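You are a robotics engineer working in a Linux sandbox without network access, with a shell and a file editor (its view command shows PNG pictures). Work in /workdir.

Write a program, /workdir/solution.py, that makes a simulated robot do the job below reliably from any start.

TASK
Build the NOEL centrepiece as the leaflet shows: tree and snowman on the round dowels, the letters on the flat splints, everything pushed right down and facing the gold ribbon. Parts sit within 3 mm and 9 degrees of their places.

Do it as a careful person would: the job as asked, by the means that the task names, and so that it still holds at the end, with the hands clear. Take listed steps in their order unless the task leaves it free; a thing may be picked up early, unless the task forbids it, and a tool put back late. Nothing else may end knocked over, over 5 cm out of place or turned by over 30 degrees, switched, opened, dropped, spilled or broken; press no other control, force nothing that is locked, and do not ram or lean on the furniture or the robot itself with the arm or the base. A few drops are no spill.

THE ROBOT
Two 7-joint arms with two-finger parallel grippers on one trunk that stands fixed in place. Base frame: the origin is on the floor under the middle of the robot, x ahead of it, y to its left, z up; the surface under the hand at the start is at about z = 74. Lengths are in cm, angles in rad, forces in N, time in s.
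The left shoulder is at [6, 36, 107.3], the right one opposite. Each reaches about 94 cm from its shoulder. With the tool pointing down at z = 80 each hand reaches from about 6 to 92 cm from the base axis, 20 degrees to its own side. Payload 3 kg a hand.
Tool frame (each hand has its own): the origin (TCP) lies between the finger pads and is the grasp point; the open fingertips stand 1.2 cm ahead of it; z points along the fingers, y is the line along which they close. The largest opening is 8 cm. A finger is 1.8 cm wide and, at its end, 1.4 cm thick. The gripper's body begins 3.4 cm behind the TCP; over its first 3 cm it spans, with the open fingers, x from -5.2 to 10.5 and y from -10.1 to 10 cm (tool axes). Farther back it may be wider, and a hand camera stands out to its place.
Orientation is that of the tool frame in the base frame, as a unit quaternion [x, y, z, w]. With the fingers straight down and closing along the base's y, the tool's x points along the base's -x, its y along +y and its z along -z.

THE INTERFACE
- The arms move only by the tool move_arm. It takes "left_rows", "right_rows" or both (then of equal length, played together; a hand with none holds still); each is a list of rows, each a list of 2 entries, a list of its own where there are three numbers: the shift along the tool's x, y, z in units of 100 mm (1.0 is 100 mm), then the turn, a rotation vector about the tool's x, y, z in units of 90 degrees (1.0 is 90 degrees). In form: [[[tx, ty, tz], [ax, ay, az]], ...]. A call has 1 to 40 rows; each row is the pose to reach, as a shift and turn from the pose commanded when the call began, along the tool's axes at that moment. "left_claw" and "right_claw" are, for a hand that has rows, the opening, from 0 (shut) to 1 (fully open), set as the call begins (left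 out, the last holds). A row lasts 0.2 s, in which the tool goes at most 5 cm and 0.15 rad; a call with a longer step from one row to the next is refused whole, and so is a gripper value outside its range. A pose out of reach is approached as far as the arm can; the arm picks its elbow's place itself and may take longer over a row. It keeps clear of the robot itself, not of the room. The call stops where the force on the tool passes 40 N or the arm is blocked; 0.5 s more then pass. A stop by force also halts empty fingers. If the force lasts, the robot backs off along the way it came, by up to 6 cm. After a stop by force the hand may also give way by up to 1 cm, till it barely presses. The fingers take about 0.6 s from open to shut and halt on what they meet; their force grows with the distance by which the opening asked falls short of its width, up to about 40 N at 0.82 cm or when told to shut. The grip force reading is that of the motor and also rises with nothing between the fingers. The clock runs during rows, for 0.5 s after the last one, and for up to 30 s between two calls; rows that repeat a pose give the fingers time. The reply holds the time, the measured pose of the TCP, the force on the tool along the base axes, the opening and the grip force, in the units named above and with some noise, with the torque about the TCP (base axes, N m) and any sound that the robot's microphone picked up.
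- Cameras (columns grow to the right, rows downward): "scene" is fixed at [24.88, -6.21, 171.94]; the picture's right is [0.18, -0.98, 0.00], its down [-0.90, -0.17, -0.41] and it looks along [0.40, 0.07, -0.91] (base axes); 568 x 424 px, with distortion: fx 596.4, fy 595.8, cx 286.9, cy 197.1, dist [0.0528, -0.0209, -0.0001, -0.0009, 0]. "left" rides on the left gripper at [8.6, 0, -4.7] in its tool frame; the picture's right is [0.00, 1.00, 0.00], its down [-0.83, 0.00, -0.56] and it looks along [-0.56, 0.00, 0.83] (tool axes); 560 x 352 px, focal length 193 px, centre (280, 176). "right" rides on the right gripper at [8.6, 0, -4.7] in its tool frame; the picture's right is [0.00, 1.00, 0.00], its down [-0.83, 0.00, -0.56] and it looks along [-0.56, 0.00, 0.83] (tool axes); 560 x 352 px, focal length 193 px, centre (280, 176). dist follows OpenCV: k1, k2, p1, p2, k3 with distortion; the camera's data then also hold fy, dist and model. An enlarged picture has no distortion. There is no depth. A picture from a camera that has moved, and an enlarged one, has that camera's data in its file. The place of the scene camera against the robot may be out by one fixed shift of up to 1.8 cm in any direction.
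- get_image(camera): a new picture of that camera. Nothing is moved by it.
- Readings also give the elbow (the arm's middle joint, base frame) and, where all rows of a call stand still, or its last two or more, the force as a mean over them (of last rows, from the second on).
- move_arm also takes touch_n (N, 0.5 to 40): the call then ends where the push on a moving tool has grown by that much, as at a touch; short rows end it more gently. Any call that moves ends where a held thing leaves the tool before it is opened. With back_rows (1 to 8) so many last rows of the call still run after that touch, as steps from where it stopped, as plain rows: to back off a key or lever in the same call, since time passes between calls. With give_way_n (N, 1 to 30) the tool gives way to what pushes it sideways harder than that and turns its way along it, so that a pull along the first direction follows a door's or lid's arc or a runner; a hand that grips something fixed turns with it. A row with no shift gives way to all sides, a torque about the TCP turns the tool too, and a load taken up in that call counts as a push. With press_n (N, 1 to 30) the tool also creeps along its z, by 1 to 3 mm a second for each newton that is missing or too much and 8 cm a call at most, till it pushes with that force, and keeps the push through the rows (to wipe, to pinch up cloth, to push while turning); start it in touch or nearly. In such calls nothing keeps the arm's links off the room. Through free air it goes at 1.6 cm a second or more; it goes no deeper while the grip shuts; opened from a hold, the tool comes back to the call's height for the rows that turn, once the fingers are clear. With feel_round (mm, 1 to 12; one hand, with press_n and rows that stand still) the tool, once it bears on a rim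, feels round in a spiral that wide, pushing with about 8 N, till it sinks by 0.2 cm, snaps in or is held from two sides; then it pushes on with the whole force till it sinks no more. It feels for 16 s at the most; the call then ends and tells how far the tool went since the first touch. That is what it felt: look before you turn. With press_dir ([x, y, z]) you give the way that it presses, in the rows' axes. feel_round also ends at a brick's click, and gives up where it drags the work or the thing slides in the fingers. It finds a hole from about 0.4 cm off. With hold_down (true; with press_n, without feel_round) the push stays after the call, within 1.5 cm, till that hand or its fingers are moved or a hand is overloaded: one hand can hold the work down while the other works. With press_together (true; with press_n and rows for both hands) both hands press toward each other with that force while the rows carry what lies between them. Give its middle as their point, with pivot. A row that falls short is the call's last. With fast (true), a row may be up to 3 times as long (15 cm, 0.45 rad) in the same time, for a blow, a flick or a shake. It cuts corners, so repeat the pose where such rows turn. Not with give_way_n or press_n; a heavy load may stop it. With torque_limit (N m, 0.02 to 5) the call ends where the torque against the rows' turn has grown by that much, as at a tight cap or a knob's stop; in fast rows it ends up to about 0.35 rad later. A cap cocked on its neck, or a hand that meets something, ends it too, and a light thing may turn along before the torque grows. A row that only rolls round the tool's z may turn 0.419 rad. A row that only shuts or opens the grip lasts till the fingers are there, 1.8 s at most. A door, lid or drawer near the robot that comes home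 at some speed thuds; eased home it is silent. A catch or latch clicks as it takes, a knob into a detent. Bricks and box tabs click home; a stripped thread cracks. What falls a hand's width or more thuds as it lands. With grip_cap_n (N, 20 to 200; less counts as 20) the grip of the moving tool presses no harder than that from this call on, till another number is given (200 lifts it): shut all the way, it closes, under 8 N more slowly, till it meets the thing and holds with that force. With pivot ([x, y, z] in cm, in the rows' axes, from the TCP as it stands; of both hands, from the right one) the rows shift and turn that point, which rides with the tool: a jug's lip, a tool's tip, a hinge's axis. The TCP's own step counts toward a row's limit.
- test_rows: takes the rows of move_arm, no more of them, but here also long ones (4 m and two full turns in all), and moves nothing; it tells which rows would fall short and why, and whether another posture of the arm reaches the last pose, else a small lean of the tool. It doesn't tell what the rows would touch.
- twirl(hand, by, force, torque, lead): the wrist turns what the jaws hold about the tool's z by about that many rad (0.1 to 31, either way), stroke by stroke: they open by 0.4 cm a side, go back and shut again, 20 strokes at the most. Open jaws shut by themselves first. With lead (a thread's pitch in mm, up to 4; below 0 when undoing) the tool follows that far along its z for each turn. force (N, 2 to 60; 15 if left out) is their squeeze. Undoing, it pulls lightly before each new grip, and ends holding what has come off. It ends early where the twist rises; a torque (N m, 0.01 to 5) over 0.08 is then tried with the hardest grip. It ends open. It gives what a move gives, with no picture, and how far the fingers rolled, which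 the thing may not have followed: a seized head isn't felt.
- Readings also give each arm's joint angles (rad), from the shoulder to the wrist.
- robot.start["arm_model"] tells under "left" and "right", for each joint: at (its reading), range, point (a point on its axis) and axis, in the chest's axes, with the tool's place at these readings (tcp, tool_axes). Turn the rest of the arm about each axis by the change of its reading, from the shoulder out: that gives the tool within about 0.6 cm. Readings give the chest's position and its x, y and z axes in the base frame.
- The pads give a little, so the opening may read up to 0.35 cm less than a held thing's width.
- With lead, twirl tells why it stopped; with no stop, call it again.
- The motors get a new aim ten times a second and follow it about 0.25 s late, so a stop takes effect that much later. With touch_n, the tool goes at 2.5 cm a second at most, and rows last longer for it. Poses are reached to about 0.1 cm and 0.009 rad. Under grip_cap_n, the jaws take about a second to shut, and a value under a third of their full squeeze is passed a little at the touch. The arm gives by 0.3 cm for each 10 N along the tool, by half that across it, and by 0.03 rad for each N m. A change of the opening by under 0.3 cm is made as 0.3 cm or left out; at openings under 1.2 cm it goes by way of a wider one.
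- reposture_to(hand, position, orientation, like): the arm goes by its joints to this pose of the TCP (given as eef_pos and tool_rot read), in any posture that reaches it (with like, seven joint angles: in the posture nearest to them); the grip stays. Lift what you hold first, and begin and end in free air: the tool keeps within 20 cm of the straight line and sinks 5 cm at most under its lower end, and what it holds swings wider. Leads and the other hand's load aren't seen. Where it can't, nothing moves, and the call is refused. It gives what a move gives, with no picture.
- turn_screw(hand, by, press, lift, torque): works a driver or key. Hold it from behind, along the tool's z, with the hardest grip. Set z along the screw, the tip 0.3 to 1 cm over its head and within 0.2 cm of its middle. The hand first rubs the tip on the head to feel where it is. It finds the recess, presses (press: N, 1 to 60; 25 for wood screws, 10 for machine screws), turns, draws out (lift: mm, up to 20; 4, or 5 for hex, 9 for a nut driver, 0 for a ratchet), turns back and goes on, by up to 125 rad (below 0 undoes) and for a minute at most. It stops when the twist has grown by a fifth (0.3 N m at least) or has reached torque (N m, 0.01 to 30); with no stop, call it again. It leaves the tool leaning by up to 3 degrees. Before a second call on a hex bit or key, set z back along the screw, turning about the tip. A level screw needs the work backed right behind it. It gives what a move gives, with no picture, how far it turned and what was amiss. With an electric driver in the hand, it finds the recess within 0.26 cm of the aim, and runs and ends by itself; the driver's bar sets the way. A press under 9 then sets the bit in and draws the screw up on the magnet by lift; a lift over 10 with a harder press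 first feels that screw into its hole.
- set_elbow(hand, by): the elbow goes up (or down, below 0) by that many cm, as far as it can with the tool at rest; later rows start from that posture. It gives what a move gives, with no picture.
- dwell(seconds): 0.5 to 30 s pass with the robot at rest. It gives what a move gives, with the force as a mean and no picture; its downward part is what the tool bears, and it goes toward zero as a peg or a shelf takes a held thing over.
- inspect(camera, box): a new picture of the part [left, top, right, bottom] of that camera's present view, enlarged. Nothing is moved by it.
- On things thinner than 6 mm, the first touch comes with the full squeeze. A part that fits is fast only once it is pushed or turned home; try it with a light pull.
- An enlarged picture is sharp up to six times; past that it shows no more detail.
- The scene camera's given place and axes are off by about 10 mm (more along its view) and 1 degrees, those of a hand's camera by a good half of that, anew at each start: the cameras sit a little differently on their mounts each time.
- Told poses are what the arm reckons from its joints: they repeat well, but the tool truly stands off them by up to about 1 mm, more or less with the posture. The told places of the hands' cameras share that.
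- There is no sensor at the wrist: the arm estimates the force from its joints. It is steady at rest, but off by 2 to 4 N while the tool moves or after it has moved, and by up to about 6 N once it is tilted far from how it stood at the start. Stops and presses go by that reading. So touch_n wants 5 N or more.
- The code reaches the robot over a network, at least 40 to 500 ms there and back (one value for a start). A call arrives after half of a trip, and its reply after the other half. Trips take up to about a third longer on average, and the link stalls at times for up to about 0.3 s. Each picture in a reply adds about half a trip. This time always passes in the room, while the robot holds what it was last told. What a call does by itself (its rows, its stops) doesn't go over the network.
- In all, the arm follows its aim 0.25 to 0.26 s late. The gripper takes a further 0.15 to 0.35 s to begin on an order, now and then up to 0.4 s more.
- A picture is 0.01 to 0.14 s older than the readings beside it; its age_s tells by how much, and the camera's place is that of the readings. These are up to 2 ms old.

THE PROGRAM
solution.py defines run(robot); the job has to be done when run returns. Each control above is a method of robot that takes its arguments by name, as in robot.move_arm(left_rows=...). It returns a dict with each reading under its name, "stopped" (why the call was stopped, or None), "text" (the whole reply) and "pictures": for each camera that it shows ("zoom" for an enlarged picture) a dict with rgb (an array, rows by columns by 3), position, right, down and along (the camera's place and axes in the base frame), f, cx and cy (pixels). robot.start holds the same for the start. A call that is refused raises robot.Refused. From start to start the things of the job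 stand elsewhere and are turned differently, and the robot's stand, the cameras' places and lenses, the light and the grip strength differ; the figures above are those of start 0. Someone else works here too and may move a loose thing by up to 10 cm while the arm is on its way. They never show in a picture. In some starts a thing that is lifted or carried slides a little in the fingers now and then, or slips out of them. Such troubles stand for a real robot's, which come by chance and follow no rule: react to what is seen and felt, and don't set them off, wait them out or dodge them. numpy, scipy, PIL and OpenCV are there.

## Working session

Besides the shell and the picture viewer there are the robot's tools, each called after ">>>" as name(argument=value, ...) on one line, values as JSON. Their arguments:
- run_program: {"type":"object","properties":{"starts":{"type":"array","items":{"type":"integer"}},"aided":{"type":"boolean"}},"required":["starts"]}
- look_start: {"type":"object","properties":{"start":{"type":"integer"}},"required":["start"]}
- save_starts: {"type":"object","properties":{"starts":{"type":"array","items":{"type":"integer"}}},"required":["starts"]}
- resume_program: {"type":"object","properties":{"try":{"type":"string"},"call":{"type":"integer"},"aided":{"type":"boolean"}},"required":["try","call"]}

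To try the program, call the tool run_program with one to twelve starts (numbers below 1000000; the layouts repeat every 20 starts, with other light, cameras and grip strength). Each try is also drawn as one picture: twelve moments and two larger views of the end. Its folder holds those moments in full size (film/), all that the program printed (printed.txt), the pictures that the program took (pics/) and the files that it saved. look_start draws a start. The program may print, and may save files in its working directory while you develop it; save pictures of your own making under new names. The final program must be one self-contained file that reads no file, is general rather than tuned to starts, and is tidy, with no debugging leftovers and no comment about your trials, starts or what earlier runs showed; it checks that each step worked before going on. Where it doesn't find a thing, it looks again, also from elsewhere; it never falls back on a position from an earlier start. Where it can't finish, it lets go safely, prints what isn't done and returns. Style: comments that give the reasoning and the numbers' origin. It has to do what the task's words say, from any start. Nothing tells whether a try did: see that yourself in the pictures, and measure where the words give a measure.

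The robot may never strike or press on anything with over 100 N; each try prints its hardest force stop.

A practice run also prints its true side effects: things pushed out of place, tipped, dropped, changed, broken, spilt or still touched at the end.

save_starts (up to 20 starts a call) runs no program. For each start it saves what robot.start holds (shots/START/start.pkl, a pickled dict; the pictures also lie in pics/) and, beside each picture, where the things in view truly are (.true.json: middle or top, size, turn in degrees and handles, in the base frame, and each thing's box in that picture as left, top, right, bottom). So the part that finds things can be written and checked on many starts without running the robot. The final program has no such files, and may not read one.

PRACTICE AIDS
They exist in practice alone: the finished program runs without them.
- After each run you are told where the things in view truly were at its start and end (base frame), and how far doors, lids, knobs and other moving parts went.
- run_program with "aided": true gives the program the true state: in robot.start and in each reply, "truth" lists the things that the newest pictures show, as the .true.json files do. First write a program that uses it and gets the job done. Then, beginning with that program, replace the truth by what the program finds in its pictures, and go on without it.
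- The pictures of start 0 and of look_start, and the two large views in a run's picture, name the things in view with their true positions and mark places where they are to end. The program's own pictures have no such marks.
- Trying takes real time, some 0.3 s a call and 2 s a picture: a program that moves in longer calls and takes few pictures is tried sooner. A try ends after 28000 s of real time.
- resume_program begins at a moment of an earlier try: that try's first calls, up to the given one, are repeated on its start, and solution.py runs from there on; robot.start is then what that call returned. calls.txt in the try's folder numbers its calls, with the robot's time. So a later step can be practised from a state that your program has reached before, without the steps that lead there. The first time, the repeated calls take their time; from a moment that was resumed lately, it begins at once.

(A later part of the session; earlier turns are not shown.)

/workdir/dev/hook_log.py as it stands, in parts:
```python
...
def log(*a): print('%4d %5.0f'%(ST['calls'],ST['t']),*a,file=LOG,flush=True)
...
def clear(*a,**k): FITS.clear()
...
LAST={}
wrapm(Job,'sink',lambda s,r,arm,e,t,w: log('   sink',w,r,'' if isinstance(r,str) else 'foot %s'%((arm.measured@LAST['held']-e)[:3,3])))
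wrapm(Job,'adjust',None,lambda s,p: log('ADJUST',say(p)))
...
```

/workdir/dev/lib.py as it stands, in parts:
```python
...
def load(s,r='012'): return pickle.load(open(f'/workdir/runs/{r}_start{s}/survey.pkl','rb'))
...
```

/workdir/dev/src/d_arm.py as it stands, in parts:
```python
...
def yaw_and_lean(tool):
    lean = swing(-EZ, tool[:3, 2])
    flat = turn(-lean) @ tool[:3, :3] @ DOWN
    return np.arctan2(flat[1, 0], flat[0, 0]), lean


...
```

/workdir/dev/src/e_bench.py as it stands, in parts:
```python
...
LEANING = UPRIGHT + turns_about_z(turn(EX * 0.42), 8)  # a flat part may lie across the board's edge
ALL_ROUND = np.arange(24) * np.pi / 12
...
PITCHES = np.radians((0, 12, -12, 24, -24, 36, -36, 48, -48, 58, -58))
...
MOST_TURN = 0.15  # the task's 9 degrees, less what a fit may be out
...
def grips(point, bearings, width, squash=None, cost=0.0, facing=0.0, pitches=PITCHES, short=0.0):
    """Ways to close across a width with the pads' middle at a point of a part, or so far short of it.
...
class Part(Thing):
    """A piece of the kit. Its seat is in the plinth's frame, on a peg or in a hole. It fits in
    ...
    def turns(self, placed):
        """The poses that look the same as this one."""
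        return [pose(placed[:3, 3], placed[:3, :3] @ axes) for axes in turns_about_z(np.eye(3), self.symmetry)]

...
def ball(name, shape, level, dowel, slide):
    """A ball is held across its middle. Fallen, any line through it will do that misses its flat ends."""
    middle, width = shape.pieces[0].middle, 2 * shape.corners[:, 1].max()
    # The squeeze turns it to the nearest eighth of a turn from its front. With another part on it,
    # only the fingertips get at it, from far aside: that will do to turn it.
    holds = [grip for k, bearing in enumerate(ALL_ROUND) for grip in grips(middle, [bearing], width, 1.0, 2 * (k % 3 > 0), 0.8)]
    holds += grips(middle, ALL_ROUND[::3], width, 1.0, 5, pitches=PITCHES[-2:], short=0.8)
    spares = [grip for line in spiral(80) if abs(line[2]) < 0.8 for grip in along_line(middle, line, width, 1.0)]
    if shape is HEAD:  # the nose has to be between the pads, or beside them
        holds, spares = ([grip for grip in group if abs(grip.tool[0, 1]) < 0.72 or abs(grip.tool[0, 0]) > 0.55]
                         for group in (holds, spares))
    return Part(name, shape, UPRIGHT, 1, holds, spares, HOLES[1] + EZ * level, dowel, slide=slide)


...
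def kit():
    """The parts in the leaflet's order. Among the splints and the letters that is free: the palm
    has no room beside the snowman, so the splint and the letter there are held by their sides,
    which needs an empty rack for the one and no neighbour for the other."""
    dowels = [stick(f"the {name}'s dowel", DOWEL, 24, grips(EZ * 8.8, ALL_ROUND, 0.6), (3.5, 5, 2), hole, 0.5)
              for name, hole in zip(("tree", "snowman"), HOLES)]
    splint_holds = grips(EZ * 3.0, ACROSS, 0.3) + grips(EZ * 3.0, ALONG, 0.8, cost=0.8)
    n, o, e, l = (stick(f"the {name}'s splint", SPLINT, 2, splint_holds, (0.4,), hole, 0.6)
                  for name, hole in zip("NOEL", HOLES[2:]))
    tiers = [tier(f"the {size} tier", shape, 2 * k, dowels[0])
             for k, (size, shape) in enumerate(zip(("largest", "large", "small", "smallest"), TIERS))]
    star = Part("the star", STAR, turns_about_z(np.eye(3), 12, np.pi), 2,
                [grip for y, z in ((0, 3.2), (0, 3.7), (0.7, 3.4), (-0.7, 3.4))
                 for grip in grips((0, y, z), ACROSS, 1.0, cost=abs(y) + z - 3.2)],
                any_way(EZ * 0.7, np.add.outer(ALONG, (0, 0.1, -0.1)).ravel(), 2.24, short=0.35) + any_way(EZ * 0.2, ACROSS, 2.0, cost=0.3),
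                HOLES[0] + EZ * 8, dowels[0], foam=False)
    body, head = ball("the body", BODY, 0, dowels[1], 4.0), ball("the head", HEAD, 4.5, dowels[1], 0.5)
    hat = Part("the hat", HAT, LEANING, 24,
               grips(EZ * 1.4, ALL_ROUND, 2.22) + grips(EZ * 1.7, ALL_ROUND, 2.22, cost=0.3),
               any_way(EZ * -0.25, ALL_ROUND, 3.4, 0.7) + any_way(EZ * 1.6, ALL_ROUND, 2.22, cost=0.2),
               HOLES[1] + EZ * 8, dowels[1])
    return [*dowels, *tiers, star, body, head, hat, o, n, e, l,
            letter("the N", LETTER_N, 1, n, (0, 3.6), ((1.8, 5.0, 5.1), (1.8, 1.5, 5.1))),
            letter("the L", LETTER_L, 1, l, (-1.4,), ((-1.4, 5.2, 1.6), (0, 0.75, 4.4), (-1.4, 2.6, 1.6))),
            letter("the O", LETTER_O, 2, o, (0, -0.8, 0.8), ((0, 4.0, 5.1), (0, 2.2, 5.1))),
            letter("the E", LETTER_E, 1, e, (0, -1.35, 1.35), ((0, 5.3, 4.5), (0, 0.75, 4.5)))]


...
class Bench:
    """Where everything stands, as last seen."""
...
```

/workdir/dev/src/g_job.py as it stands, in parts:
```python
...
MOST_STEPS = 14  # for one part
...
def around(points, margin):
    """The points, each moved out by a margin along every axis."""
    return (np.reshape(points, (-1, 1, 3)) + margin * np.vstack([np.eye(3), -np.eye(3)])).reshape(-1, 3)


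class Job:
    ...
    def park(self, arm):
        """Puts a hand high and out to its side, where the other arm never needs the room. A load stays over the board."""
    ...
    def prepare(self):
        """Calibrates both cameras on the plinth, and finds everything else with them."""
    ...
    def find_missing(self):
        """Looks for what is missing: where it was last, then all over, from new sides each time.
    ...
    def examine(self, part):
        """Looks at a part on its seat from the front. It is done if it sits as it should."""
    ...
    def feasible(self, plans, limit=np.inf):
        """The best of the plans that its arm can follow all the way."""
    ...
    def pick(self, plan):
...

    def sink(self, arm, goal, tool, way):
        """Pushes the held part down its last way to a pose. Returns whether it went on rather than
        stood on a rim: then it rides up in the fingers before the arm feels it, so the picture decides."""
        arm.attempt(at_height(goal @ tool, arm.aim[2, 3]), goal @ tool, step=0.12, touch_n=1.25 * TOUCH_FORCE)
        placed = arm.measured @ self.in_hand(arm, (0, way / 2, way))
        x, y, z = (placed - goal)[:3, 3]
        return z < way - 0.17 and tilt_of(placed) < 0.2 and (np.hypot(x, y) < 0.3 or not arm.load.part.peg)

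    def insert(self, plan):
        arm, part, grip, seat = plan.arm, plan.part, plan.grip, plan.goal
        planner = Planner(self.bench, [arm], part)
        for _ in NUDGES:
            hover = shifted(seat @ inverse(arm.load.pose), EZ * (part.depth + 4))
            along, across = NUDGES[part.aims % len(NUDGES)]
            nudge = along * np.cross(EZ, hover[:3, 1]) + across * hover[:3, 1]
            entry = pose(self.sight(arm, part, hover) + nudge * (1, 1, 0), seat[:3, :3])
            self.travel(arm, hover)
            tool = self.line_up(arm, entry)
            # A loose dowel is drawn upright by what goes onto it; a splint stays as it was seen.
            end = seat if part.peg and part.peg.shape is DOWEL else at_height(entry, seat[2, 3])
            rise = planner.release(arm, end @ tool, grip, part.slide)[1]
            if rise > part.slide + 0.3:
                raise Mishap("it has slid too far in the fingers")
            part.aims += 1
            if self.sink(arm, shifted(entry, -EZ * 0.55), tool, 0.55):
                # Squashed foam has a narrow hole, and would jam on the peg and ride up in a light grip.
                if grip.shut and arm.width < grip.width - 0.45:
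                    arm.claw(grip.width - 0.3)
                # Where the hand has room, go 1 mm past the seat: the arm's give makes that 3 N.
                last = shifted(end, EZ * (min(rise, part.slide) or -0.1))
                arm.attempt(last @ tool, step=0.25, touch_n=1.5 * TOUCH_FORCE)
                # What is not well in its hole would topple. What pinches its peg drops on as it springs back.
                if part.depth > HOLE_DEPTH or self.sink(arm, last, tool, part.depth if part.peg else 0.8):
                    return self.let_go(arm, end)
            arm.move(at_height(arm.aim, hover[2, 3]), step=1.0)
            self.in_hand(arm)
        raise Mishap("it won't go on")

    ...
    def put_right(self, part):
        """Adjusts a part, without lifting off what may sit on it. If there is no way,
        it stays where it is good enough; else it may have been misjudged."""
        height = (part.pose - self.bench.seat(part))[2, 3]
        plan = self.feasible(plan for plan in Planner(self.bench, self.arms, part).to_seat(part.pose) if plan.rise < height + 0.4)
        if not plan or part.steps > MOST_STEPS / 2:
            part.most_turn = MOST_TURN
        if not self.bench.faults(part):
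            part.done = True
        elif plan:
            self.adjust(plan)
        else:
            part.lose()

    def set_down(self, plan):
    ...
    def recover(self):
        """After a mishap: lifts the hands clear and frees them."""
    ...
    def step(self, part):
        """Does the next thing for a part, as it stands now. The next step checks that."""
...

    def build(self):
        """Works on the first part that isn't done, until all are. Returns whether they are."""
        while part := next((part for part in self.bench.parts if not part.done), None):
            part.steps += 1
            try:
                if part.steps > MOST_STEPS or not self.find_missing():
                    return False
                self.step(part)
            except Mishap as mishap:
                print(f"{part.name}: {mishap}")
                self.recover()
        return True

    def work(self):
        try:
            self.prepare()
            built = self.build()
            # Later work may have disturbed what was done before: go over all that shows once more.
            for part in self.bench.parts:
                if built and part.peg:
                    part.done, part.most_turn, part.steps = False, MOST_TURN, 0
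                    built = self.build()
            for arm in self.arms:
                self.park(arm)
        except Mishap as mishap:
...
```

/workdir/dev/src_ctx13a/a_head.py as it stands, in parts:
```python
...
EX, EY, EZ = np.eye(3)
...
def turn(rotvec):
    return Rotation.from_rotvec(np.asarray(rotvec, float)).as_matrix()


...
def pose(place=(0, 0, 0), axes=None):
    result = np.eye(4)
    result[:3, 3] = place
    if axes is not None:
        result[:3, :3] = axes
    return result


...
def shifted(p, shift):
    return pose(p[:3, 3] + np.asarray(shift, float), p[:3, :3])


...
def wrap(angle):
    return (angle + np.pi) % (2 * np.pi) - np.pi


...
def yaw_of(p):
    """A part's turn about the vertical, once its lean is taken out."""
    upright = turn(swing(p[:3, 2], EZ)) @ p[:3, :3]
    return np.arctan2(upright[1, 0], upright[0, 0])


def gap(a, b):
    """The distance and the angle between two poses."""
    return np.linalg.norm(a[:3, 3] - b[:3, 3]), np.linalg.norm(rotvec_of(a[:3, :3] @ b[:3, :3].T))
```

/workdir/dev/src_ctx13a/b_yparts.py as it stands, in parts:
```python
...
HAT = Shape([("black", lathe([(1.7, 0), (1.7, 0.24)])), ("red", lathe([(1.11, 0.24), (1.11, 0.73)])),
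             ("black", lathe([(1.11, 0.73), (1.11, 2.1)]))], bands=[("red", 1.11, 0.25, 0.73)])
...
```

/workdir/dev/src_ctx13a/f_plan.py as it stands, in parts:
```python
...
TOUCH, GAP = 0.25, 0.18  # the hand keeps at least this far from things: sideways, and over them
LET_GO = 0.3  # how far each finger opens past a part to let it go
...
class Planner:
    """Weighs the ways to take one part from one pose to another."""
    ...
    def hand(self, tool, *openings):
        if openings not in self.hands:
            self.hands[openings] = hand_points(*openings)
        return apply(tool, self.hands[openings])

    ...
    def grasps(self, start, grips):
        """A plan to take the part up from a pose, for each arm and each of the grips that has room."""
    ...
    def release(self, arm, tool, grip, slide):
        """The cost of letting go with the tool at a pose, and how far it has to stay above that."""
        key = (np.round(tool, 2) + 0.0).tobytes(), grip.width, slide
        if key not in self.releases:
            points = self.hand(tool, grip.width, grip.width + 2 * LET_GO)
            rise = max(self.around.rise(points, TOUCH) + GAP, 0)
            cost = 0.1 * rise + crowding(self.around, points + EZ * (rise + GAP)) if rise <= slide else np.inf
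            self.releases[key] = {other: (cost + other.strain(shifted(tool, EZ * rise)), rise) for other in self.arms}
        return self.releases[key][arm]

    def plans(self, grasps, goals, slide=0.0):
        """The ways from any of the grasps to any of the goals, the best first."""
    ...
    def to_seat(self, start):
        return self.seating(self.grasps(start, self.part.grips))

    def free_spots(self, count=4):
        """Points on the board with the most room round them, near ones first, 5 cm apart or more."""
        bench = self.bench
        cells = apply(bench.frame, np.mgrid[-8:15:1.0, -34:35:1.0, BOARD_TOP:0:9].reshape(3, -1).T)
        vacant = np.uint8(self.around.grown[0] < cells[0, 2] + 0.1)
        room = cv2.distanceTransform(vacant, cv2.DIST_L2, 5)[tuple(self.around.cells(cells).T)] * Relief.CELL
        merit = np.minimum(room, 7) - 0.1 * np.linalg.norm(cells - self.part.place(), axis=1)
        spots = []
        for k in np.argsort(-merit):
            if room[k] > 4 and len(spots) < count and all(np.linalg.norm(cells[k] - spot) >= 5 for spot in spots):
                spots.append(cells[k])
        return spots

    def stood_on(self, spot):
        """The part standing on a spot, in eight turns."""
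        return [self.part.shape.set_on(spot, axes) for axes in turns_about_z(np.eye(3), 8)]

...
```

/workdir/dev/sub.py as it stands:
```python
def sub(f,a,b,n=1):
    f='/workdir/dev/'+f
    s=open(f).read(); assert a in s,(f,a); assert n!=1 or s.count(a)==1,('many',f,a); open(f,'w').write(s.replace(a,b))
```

```bash
cd /workdir/dev; cp -r src src_ctx14a; cat > e.py <<'E'
from sub import sub
sub('src/e_bench.py','''    hat = Part("the hat", HAT, LEANING, 24,
               grips(EZ * 1.4, ALL_ROUND, 2.22) + grips(EZ * 1.7, ALL_ROUND, 2.22, cost=0.3),
''','''    hat = Part("the hat", HAT, LEANING, 24,  # pitched, a finger's corner would press on the brim from the lower hold
               grips(EZ * 1.4, ALL_ROUND, 2.22, pitches=[0]) + grips(EZ * 1.7, ALL_ROUND, 2.22, cost=0.2),
''')
sub('src/g_job.py','''    def sink(self, arm, goal, tool, way):
        """Pushes the held part down its last way to a pose. Returns whether it went on rather than
        stood on a rim: then it rides up in the fingers before the arm feels it, so the picture decides."""
''','''    def sink(self, arm, goal, tool, way, least):
        """Pushes the held part down its last way to a pose. Returns whether it went at least so far. On a rim
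        it rides up in the fingers before the arm feels it, so the picture decides."""
''')
sub('src/g_job.py','return z < way - 0.17 and','return z < way - least and')
sub('src/g_job.py','''            if self.sink(arm, shifted(entry, -EZ * 0.55), tool, 0.55):
                # Squashed foam has a narrow hole, and would jam on the peg and ride up in a light grip.
                if grip.shut and arm.width < grip.width - 0.45:
''','''            if self.sink(arm, shifted(entry, -EZ * 0.55), tool, 0.55, 0.17):
                # Squashed foam has a narrow hole, which takes no more than the peg's point.
                if part.foam and arm.width < grip.width - 0.45:
''')
sub('src/g_job.py','self.sink(arm, last, tool, part.depth if part.peg else 0.8):','self.sink(arm, last, tool, part.depth if part.peg else 1.0, 0.35):')
sub('src/g_job.py','''        height = (part.pose - self.bench.seat(part))[2, 3]
        plan = self.feasible(plan for plan in Planner(self.bench, self.arms, part).to_seat(part.pose) if plan.rise < height + 0.4)
''','''        plan = next(filter(None, map(self.feasible, Planner(self.bench, self.arms, part).strokes())), None)
''')
sub('src/f_plan.py','''    def free_spots(self, count=4):''','''    def strokes(self):
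        """Lists of plans that turn the part on its peg towards its seat, with room all the way round:
        first those that get there, then those that get less and less far."""
        part = self.part
        seat = min(part.turns(self.bench.seat(part)), key=lambda p: gap(p, part.pose)[1])
        off, slide = wrap(yaw_of(part.pose) - yaw_of(seat)), min(part.slide, (part.pose - seat)[2, 3] + 0.4)
        stages = [self.grasps(part.pose, part.grips)]
        for left in np.linspace(off, 0, int(abs(off) / 0.2) + 2)[1:]:
            stages.append(self.plans(stages[-1], [seat @ pose(axes=turn(EZ * left))], max(slide, 0)))
        return stages[:0:-1]

    def free_spots(self, count=4):''')
sub('src/f_plan.py','''            points = self.hand(tool, grip.width, grip.width + 2 * LET_GO)
            rise = max(self.around.rise(points, TOUCH) + GAP, 0)
''','''            points = self.hand(tool, grip.width + 2 * LET_GO)
            rise = max(self.around.rise(points, TOUCH) + GAP, self.around.rise(self.hand(tool, grip.width), 0) + GAP, 0)
''')
sub('src/g_job.py','''    def build(self):
        """Works on the first part that isn't done, until all are. Returns whether they are."""
        while part := next((part for part in self.bench.parts if not part.done), None):
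            part.steps += 1
            try:
                if part.steps > MOST_STEPS or not self.find_missing():
                    return False
                self.step(part)
            except Mishap as mishap:
                print(f"{part.name}: {mishap}")
                self.recover()
        return True

    def work(self):
        try:
            self.prepare()
            built = self.build()
            # Later work may have disturbed what was done before: go over all that shows once more.
            for part in self.bench.parts:
                if built and part.peg:
                    part.done, part.most_turn, part.steps = False, MOST_TURN, 0
                    built = self.build()
            for arm in self.arms:
''','''    @contextlib.contextmanager
    def working_on(self, part):
        try:
            yield
        except Mishap as mishap:
            print(f"{part.name}: {mishap}")
            self.recover()

    def build(self, parts):
        """Works on the first part that isn't done, until all are. Returns whether they are."""
        while part := next((part for part in parts if not part.done), None):
            part.steps += 1
            with self.working_on(part):
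                if part.steps > MOST_STEPS or not self.find_missing():
                    return False
                self.step(part)
        return True

    def finish(self, parts):
        """Builds parts, until a look at all of them finds nothing amiss. Returns whether it came to that.
        They sit loosely, so a push on the plinth may shake them, and turning a ball turns the one on it."""
        for _ in range(5):
            if not self.build(parts):
                return False
            for part in (part for part in reversed(parts) if part.peg):  # each may hide those under it
                part.done, part.most_turn, part.steps = False, MOST_TURN, 0
                with self.working_on(part):
                    self.examine(part)
            if all(part.done for part in parts):
                return True
        return False

    def work(self):
        try:
            self.prepare()
            # The snowman is easier to put right before the letters stand in front of it.
            if self.finish([part for part in self.bench.parts if part.shape.paint != "red"]):
                self.finish(self.bench.parts)
            for arm in self.arms:
''')
E
python3 e.py; grep -n "def paint\|self.paint" src/b_shape.py; sed -i 's/lambda s,r,arm,e,t,w: log/lambda s,r,arm,e,t,w,l: log/' hook_log.py; cat build.sh; cat hook_drop.py; cat hook_flip.py | head -40; cat lib.py | head -60
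```

```text
35:        self.hull, self.paint = ConvexHull(corners), paint
87:        self.paint, self.marks = pieces[0][0], marks
118:        self.paints = np.array([list(PAINTS).index(paint) for paint in paints])
#!/bin/bash
# build.sh [hook.py ...]: concatenates the sources (and dev hooks) into solution.py
cd /workdir/dev
python3 - "$@" <<'PY'
import sys,glob
parts=[open(f).read().strip('\n') for f in sorted(glob.glob('src/*.py'))+sys.argv[1:]]
open('/workdir/solution.py','w').write('\n\n\n'.join(parts)+'\n')
PY
python3 -m py_compile /workdir/solution.py
# ---- dev hook: lets go of parts on their way, once each, to practise the recovery
DROPPED=set(); START=int(os.getcwd().split('start')[-1]); RNG=np.random.default_rng(START)
LINES={int(l.split(':')[0]):l.split(':')[1] for l in open('/workdir/dev/drop.txt') if ':' in l}
DROP=[int(k) for k in LINES[START].split() if k[0]!='+']; ALSO=[int(k) for k in LINES[START].split() if k[0]=='+']
_insert=Job.insert
def insert(self,plan):
    k=self.bench.parts.index(plan.part); arm=plan.arm
    if k in DROP and k not in DROPPED:
        DROPPED.add(k)
        way=self.over(arm,shifted(plan.goal@inverse(arm.load.pose),EZ*(plan.part.depth+4)))
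        path=arm.between(arm.aim,way,2.0); n=max(int(len(path)*RNG.uniform(.2,.8)),1)
        arm.move(*path[:n])
        arm.play(path[n:n+3] or path[-1:],**{arm.name+'_claw':1.0}); arm.wait(); arm.wait()
        log('DROPPED at',arm.measured[:3,3])
        raise Mishap('test drop')
    return _insert(self,plan)
Job.insert=insert
def build(self):
    b=self.bench; failed=[]
    for k,part in enumerate(b.parts):
        if k not in DROP+ALSO or part.peg and any(f is part.peg or f.peg is part.peg for f in failed): continue
        t0=ST['t']
        while not part.done:
            part.steps+=1
            try:
                if part.steps>10 or not self.find_missing():
                    failed.append(part); print('GAVE UP',part.name); log('GAVE UP',part.name)
                    b.things=[t for t in b.things if t.pose is not None]
                    break
                self.step(part)
            except Mishap as e: print(part.name,e); self.recover()
        if k in DROP: print('>>',part.name,part.done,'steps',part.steps,'time %.0f'%(ST['t']-t0))
    return False
Job.build=build
# ---- dev hook: makes the program believe that a ball is the other way up, twice
FLIP={73:'the body',74:'the head',75:'the body'}.get(int(os.getcwd().split('start')[-1].split('_')[0]))
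_study=Job.study; FL=[0]
def study(self,part):
    _study(self,part)
    if part.name==FLIP and FL[0]<2:
        FL[0]+=1; m=part.shape.pieces[0].middle
        part.pose=part.pose@pose(m,turn(EX*np.pi))@pose(-m); log('FLIPPED',part.name,part.pose[:3,2])
Job.study=study
import sys,glob,pickle
G={}
for f in sorted(glob.glob('/workdir/dev/src/*.py')): exec(compile(open(f).read(),f,'exec'),globals())
np.set_printoptions(precision=3,suppress=True,linewidth=200)
class FakeArm:
    def __init__(s,mount,width=8,gains=None): s.mount=mount; s.width=width; s.load=None; s.gains=np.ones(3) if gains is None else gains
def mkview(d,mount,gains=None):
    cam=d['tool']@MOUNT
    return View(dict(position=cam[:3,3],right=cam[:3,0],down=cam[:3,1],along=cam[:3,2],f=d['f'],cx=d['middle'][0],cy=d['middle'][1],rgb=d['rgb']),FakeArm(mount,d['opening'],gains))
STARTS=(0,2,4,7,10,11,15,19)
def load(s,r='012'): return pickle.load(open(f'/workdir/runs/{r}_start{s}/survey.pkl','rb'))
KIT={p.name:p for p in kit()}
def view_of(d):
    rgb=cv2.imdecode(d['jpg'],1)
    v=View.__new__(View); v.tool,v.camera,v.f,v.middle,v.rgb,v.opening,v.gains=d['tool'],d['camera'],d['f'],d['middle'],rgb,d['opening'],d['gains']
    v.height,v.width=rgb.shape[:2]; v.maps={}
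    v.load=d['load'] and Load(KIT[d['load'][0]],None,d['load'][1])
    return v
def ov(f):
    d=pickle.load(open(f,'rb')); b=Bench(d['frame']); T={t.name:t for t in b.things}
    if 'others' in d:
        for n,p in d['others']: T[n].pose=p
        d['part']=T[d['thing']]
    else:
        for t,p in zip(b.things,d['poses']): t.pose=p
        for t,p in zip(b.parts,d['done']): t.done=p
    d['views']=[view_of(v) for v in d['views']]; d['bench']=b; d['T']=T
    return d
def draw(shape,placed,view,others=(),warp=np.eye(4),img=None):
    if img is None: img=np.ascontiguousarray(np.uint8(np.clip(view.rgb,0,255)))
    index,crease,points,pixels,normals=outline(shape,warp@placed,view,[*others,*in_the_way(view,shape)])
    if len(index)<2: return img
    off,sure=find_edges(view,pixels,normals,shape.paints[index],crease,0.08*np.median(view.scale(points)))
    for p,s in zip(pixels,sure):
        cv2.circle(img,tuple(int(round(x)) for x in p*16),24,(0,255,255) if s>0.5 else (255,0,255),-1,cv2.LINE_AA,4)
    return img
def sheet(ims,cols,out='/tmp/m.png',scale=1):
    H=max(i.shape[0] for i in ims); W=max(i.shape[1] for i in ims)
    ims=[np.pad(i,((0,H-i.shape[0]),(0,W-i.shape[1]),(0,0))) for i in ims]
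    ims+=[ims[0]*0]*(-len(ims)%cols)
    m=np.vstack([np.hstack(ims[k:k+cols]) for k in range(0,len(ims),cols)])
    cv2.imwrite(out,cv2.resize(m,None,fx=scale,fy=scale,interpolation=cv2.INTER_AREA)[...,::-1])
```

```bash
cd /workdir/dev; cat > t_strokes.py <<'E'
from lib import *
import time
class R:
    start={f'{n}_{k}':v for n in('left','right') for k,v in {'tool_rot':[0,1,0,0],'eef_pos':[50,0,100],'joint angles':[0]*7,'contact_force':[0]*3,'gripper_width':8,'grasp_force':0}.items()}
job=Job(R)
for run in ('054_start94','054_start96','054_start89','054_start92'):
    S=pickle.load(open(f'/workdir/runs/{run}/state_08.pkl' if run!='054_start96' else f'/workdir/runs/{run}/state_07.pkl','rb'))
    b=Bench(S['frame'])
    for t,p in zip(b.things,S['poses']): t.pose=p
    for p in b.parts: p.pose=b.seat(p); p.done=True
    print(run,b.frame[:3,3])
    for letters in (True,False):
      if not letters:
        for p in b.parts[14:]: p.pose=None
      for k in (7,8,6):
        part=b.parts[k]; out=[]
        for yaw in (10,-12,25,-45,90,-90,178):
            part.pose=b.seat(part)@pose((0.03,0.05,0.05),turn(EZ*np.radians(yaw)))
            t=time.time(); st=Planner(b,job.arms,part).strokes()
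            p=next((s[0] for s in st if s),None)
            if p:
                y,l=yaw_and_lean(p.start@p.grip.tool)
                out.append('%d>%.0f(%s y%.0f l%.0f c%.1f)'%(yaw,np.degrees(yaw_of(p.goal)),p.arm.name[0],np.degrees(y),np.degrees(np.linalg.norm(l)),p.cost))
            else: out.append('%d>none'%yaw)
        part.pose=b.seat(part)
        print('  ',letters,part.name,*out,'%.1fs'%(time.time()-t))
E
python3 t_strokes.py
```

```text
054_start94 [45.792 -4.907 77.711]
   True the body 10>0(r y-35 l58 c12.3) -12>0(r y-12 l58 c14.2) 25>0(r y-20 l58 c18.6) -45>0(r y-45 l58 c23.5) 90>23(r y0 l58 c30.8) -90>-22(r y-45 l58 c30.5) 178>111(r y-2 l58 c28.8) 0.5s
   True the head 10>0(r y10 l58 c5.1) -12>0(r y-12 l48 c8.5) 25>0(r y25 l48 c11.8) -45>0(r y-45 l58 c15.9) 90>11(r y135 l58 c26.6) -90>0(r y-75 l48 c30.9) 178>33(r y-152 l58 c52.7) 0.6s
   True the star 10>0(l y-80 l0 c0.8) -12>0(l y-102 l0 c1.2) 25>0(l y-65 l0 c1.6) -45>0(l y-135 l0 c2.0) 90>0(l y0 l0 c3.7) -90>0(l y-180 l0 c3.7) 178>-180(l y-92 l0 c0.8) 0.5s
   False the body 10>0(r y-35 l58 c12.3) -12>0(r y-12 l58 c14.2) 25>0(r y-20 l58 c18.6) -45>0(r y-45 l58 c23.5) 90>23(r y0 l58 c30.8) -90>-22(r y-45 l58 c30.5) 178>111(r y-2 l58 c28.8) 0.5s
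   False the head 10>0(r y10 l58 c5.1) -12>0(r y-12 l48 c8.5) 25>0(r y-155 l48 c11.6) -45>0(r y-45 l58 c15.9) 90>0(l y-105 l58 c36.1) -90>0(r y-75 l48 c30.9) 178>33(r y-152 l58 c52.7) 0.8s
   False the star 10>0(l y-80 l0 c0.8) -12>0(l y-102 l0 c1.2) 25>0(l y-65 l0 c1.6) -45>0(l y-135 l0 c2.0) 90>0(l y0 l0 c3.7) -90>0(l y-180 l0 c3.7) 178>-180(l y-92 l0 c0.8) 0.5s
054_start96 [50.839 -4.969 77.605]
   True the body 10>0(r y-35 l58 c12.4) -12>0(r y-57 l58 c16.0) 25>none -45>-22(r y-45 l58 c16.2) 90>68(r y-45 l58 c16.0) -90>-67(r y-45 l58 c16.2) 178>156(r y-47 l58 c16.1) 0.6s
   True the head 10>0(r y-35 l58 c6.1) -12>0(r y-57 l58 c9.7) 25>0(r y-20 l48 c12.9) -45>0(r y90 l58 c17.5) 90>11(r y135 l58 c26.9) -90>0(r y90 l58 c33.3) 178>33(r y-152 l58 c54.4) 0.7s
   True the star 10>0(l y-80 l0 c0.9) -12>0(l y-102 l0 c1.3) 25>0(l y-65 l0 c1.8) -45>0(l y-135 l0 c2.2) 90>0(l y0 l0 c4.1) -90>0(l y-180 l0 c4.1) 178>-180(l y-92 l0 c0.9) 0.5s
   False the body 10>0(r y-35 l58 c12.4) -12>0(r y-57 l58 c16.0) 25>none -45>-22(r y-45 l58 c16.2) 90>68(r y-45 l58 c16.0) -90>-67(r y-45 l58 c16.2) 178>156(r y-47 l58 c16.1) 0.6s
   False the head 10>0(r y-35 l58 c6.1) -12>0(r y-57 l58 c9.7) 25>0(r y-155 l48 c12.8) -45>0(r y90 l58 c17.5) 90>11(r y135 l58 c26.9) -90>0(r y90 l58 c33.3) 178>33(r y-152 l58 c54.3) 0.8s
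   False the star 10>0(l y-80 l0 c0.9) -12>0(l y-102 l0 c1.3) 25>0(l y-65 l0 c1.8) -45>0(l y-135 l0 c2.2) 90>0(l y0 l0 c4.1) -90>0(l y-180 l0 c4.1) 178>-180(l y-92 l0 c0.9) 0.5s
054_start89 [ 45.816 -10.044  77.66 ]
   True the body 10>-0(r y-35 l58 c12.3) -12>-0(r y-57 l58 c15.8) 25>-0(r y-20 l58 c19.6) -45>-23(r y-45 l58 c15.9) 90>67(r y-45 l58 c15.8) -90>-68(r y-45 l58 c15.9) 178>156(r y-47 l58 c15.8) 0.6s
   True the head 10>-0(r y10 l58 c5.0) -12>-0(r y-12 l48 c8.5) 25>-0(r y25 l48 c11.7) -45>-0(r y-45 l58 c15.9) 90>11(r y135 l58 c26.5) -90>-0(r y90 l58 c30.6) 178>33(r y-152 l58 c52.3) 0.7s
   True the star 10>-0(r y100 l0 c0.8) -12>-0(r y78 l0 c1.2) 25>-0(r y115 l0 c1.6) -45>-0(r y45 l0 c2.0) 90>-0(r y180 l0 c3.7) -90>-0(r y-0 l0 c3.7) 178>180(r y88 l0 c0.8) 0.5s
   False the body 10>-0(r y-35 l58 c12.3) -12>-0(r y-57 l58 c15.8) 25>-0(r y-20 l58 c19.6) -45>-23(r y-45 l58 c15.9) 90>67(r y-45 l58 c15.8) -90>-68(r y-45 l58 c15.9) 178>156(r y-47 l58 c15.8) 0.6s
   False the head 10>-0(r y10 l58 c5.0) -12>-0(r y-12 l48 c8.5) 25>-0(r y-155 l48 c11.5) -45>-0(r y-45 l58 c15.9) 90>11(r y135 l58 c26.5) -90>-0(r y90 l58 c30.6) 178>33(r y-152 l58 c52.2) 0.8s
   False the star 10>-0(r y100 l0 c0.8) -12>-0(r y78 l0 c1.2) 25>-0(r y115 l0 c1.6) -45>-0(r y45 l0 c2.0) 90>-0(r y180 l0 c3.7) -90>-0(r y-0 l0 c3.7) 178>180(r y88 l0 c0.8) 0.5s
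054_start92 [50.837  4.937 77.616]
   True the body 10>-0(r y-35 l58 c12.5) -12>-0(r y-57 l58 c16.1) 25>-0(r y-20 l58 c20.6) -45>-0(r y-45 l58 c24.8) 90>22(r y-0 l58 c32.6) -90>-45(r y-45 l58 c24.8) 178>111(r y-2 l58 c33.5) 0.6s
   True the head 10>-0(r y-35 l58 c6.1) -12>-0(r y-57 l58 c9.8) 25>-0(r y-20 l48 c13.1) -45>-0(r y-45 l48 c16.0) 90>-0(l y-60 l48 c34.6) -90>-0(r y90 l58 c33.0) 178>56(r y178 l58 c43.6) 0.6s
   True the star 10>-0(l y-80 l0 c0.8) -12>-0(l y-102 l0 c1.2) 25>-0(l y-65 l0 c1.6) -45>-0(l y-135 l0 c2.0) 90>-0(l y-0 l0 c3.6) -90>-0(l y180 l0 c3.7) 178>180(l y-92 l0 c0.8) 0.6s
   False the body 10>-0(l y-125 l58 c12.3) -12>-0(r y-57 l58 c16.1) 25>-0(r y-20 l58 c20.6) -45>-0(r y-45 l58 c24.8) 90>22(r y-0 l58 c32.6) -90>-45(r y-45 l58 c24.8) 178>111(r y-2 l58 c33.5) 0.6s
   False the head 10>-0(r y-170 l58 c5.4) -12>-0(r y168 l58 c9.0) 25>-0(r y-155 l48 c11.9) -45>-0(r y-45 l48 c16.0) 90>-0(l y-90 l48 c28.8) -90>-0(r y90 l58 c33.0) 178>56(r y178 l58 c43.5) 0.6s
   False the star 10>-0(l y-80 l0 c0.8) -12>-0(l y-102 l0 c1.2) 25>-0(l y-65 l0 c1.6) -45>-0(l y-135 l0 c2.0) 90>-0(l y-0 l0 c3.6) -90>-0(l y180 l0 c3.7) 178>180(l y-92 l0 c0.8) 0.4s
```

```bash
cd /workdir/dev; cat > e.py <<'E'
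from sub import sub
sub('src/e_bench.py','''    holds = [grip for k, bearing in enumerate(ALL_ROUND) for grip in grips(middle, [bearing], width, 1.0, 2 * (k % 3 > 0), 0.8)]
    holds += grips(middle, ALL_ROUND[::3], width, 1.0, 5, pitches=PITCHES[-2:], short=0.8)
''','''    holds = [grip for k, bearing in enumerate(ALL_ROUND) for cost, pitches, short in ((0, PITCHES, 0), (5, PITCHES[-2:], 0.8))
             for grip in grips(middle, [bearing], width, 1.0, cost + 2 * (k % 3 > 0), 0.8, pitches, short)]
''')
E
python3 e.py; python3 t_strokes.py | grep "True the [bh]" | cut -c1-220
cat > hook_snow.py <<'E'
# ---- dev hook: snowman only; hat off and on, balls turned on purpose
START=int(os.getcwd().split('start')[-1]); RNG=np.random.default_rng(START); OFF={}
Bench.seat=lambda s,p: s.frame@pose(p.seat,turn(EZ*OFF.get(p.name,0)))
Bench.turned=lambda s,part: min(abs(wrap(yaw_of(p)-yaw_of(s.seat(part)))) for p in part.turns(part.pose)) if part.symmetry<3 else 0
def work(self):
    self.prepare()
    P=self.bench.parts; S=[P[1],P[7],P[8],P[9]]; hat=P[9]
    if not self.build(S): return print('NOT BUILT')
    for k in range(3):
        hat.done=False; hat.steps=0
        with self.working_on(hat):
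            pl=Planner(self.bench,self.arms,hat)
            g=[g for g in hat.grips if abs(np.arccos(-g.tool[2,2])-np.radians(12*k))<.01]
            plan=self.feasible(pl.plans(pl.grasps(hat.pose,g),[goal for spot in pl.free_spots() for goal in pl.stood_on(spot)]))
            self.pick(plan); self.set_down(plan)
        keep=hat.grips; hat.grips=[g for g in keep if abs(np.arccos(-g.tool[2,2])-np.radians(12*k))<.01]
        ok=self.build(S); hat.grips=keep
        if not ok: return print('HAT FAILED')
    for part,a in ((P[7],RNG.choice([-1,1])*RNG.uniform(.3,1.6)),(P[8],RNG.choice([-1,1])*RNG.uniform(.2,1.2))):
        OFF[part.name]=a; part.done=False; part.steps=0; part.most_turn=.2
        log('DISTURB',part.name,np.degrees(a)); ok=self.build(S); OFF.clear(); part.done=True
        t0=ST['t']; log('RESTORE'); print('>>',part.name,round(np.degrees(a)),ok,self.finish(S),'%.0f s'%(ST['t']-t0))
    for arm in self.arms: self.park(arm)
Job.work=work
E
./build.sh hook_log.py hook_snow.py
```

```text
   True the body 10>0(r y-35 l58 c12.4) -12>0(r y-12 l58 c14.2) 25>0(r y-20 l58 c18.7) -45>0(r y-45 l58 c23.5) 90>11(r y15 l58 c35.1) -90>-11(r y-60 l58 c34.9) 178>100(r y13 l58 c36.6) 0.6s
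   True the head 10>0(r y10 l58 c5.1) -12>0(r y-12 l48 c8.5) 25>0(r y25 l48 c11.8) -45>0(r y-45 l58 c15.9) 90>11(r y135 l58 c26.6) -90>0(r y-75 l48 c30.9) 178>22(r y-152 l58 c61.3) 0.8s
   True the body 10>0(r y-35 l58 c12.5) -12>0(r y-57 l58 c16.1) 25>0(r y-35 l58 c21.9) -45>-11(r y-60 l58 c19.8) 90>56(r y-30 l58 c21.3) -90>-56(r y-60 l58 c19.8) 178>145(r y-32 l58 c22.4) 0.6s
   True the head 10>0(r y-35 l58 c6.1) -12>0(r y-57 l58 c9.7) 25>0(r y-20 l48 c12.9) -45>0(r y90 l58 c17.5) 90>11(r y135 l58 c26.9) -90>0(r y90 l58 c33.3) 178>22(r y-152 l58 c63.1) 0.8s
   True the body 10>-0(r y-35 l58 c12.4) -12>-0(r y-57 l58 c15.9) 25>-0(r y-20 l58 c19.7) -45>-11(r y-60 l58 c20.5) 90>56(r y-30 l58 c22.0) -90>-56(r y-60 l58 c20.5) 178>145(r y-32 l58 c22.2) 0.6s
   True the head 10>-0(r y10 l58 c5.0) -12>-0(r y-12 l48 c8.5) 25>-0(r y25 l48 c11.7) -45>-0(r y-45 l58 c15.9) 90>11(r y135 l58 c26.5) -90>-0(r y90 l58 c30.6) 178>22(r y-152 l58 c60.7) 0.8s
   True the body 10>-0(r y-35 l58 c12.6) -12>-0(r y-57 l58 c16.2) 25>-0(r y-20 l58 c20.7) -45>-0(r y-45 l58 c24.8) 90>22(r y-0 l58 c33.0) -90>-34(r y-60 l58 c31.3) 178>111(r y-2 l58 c34.3) 0.6s
   True the head 10>-0(r y-35 l58 c6.1) -12>-0(r y-57 l58 c9.8) 25>-0(r y-20 l48 c13.1) -45>-0(r y-45 l48 c16.0) 90>-0(l y-60 l48 c34.6) -90>-0(r y90 l58 c33.0) 178>56(r y178 l58 c43.6) 0.7s
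```

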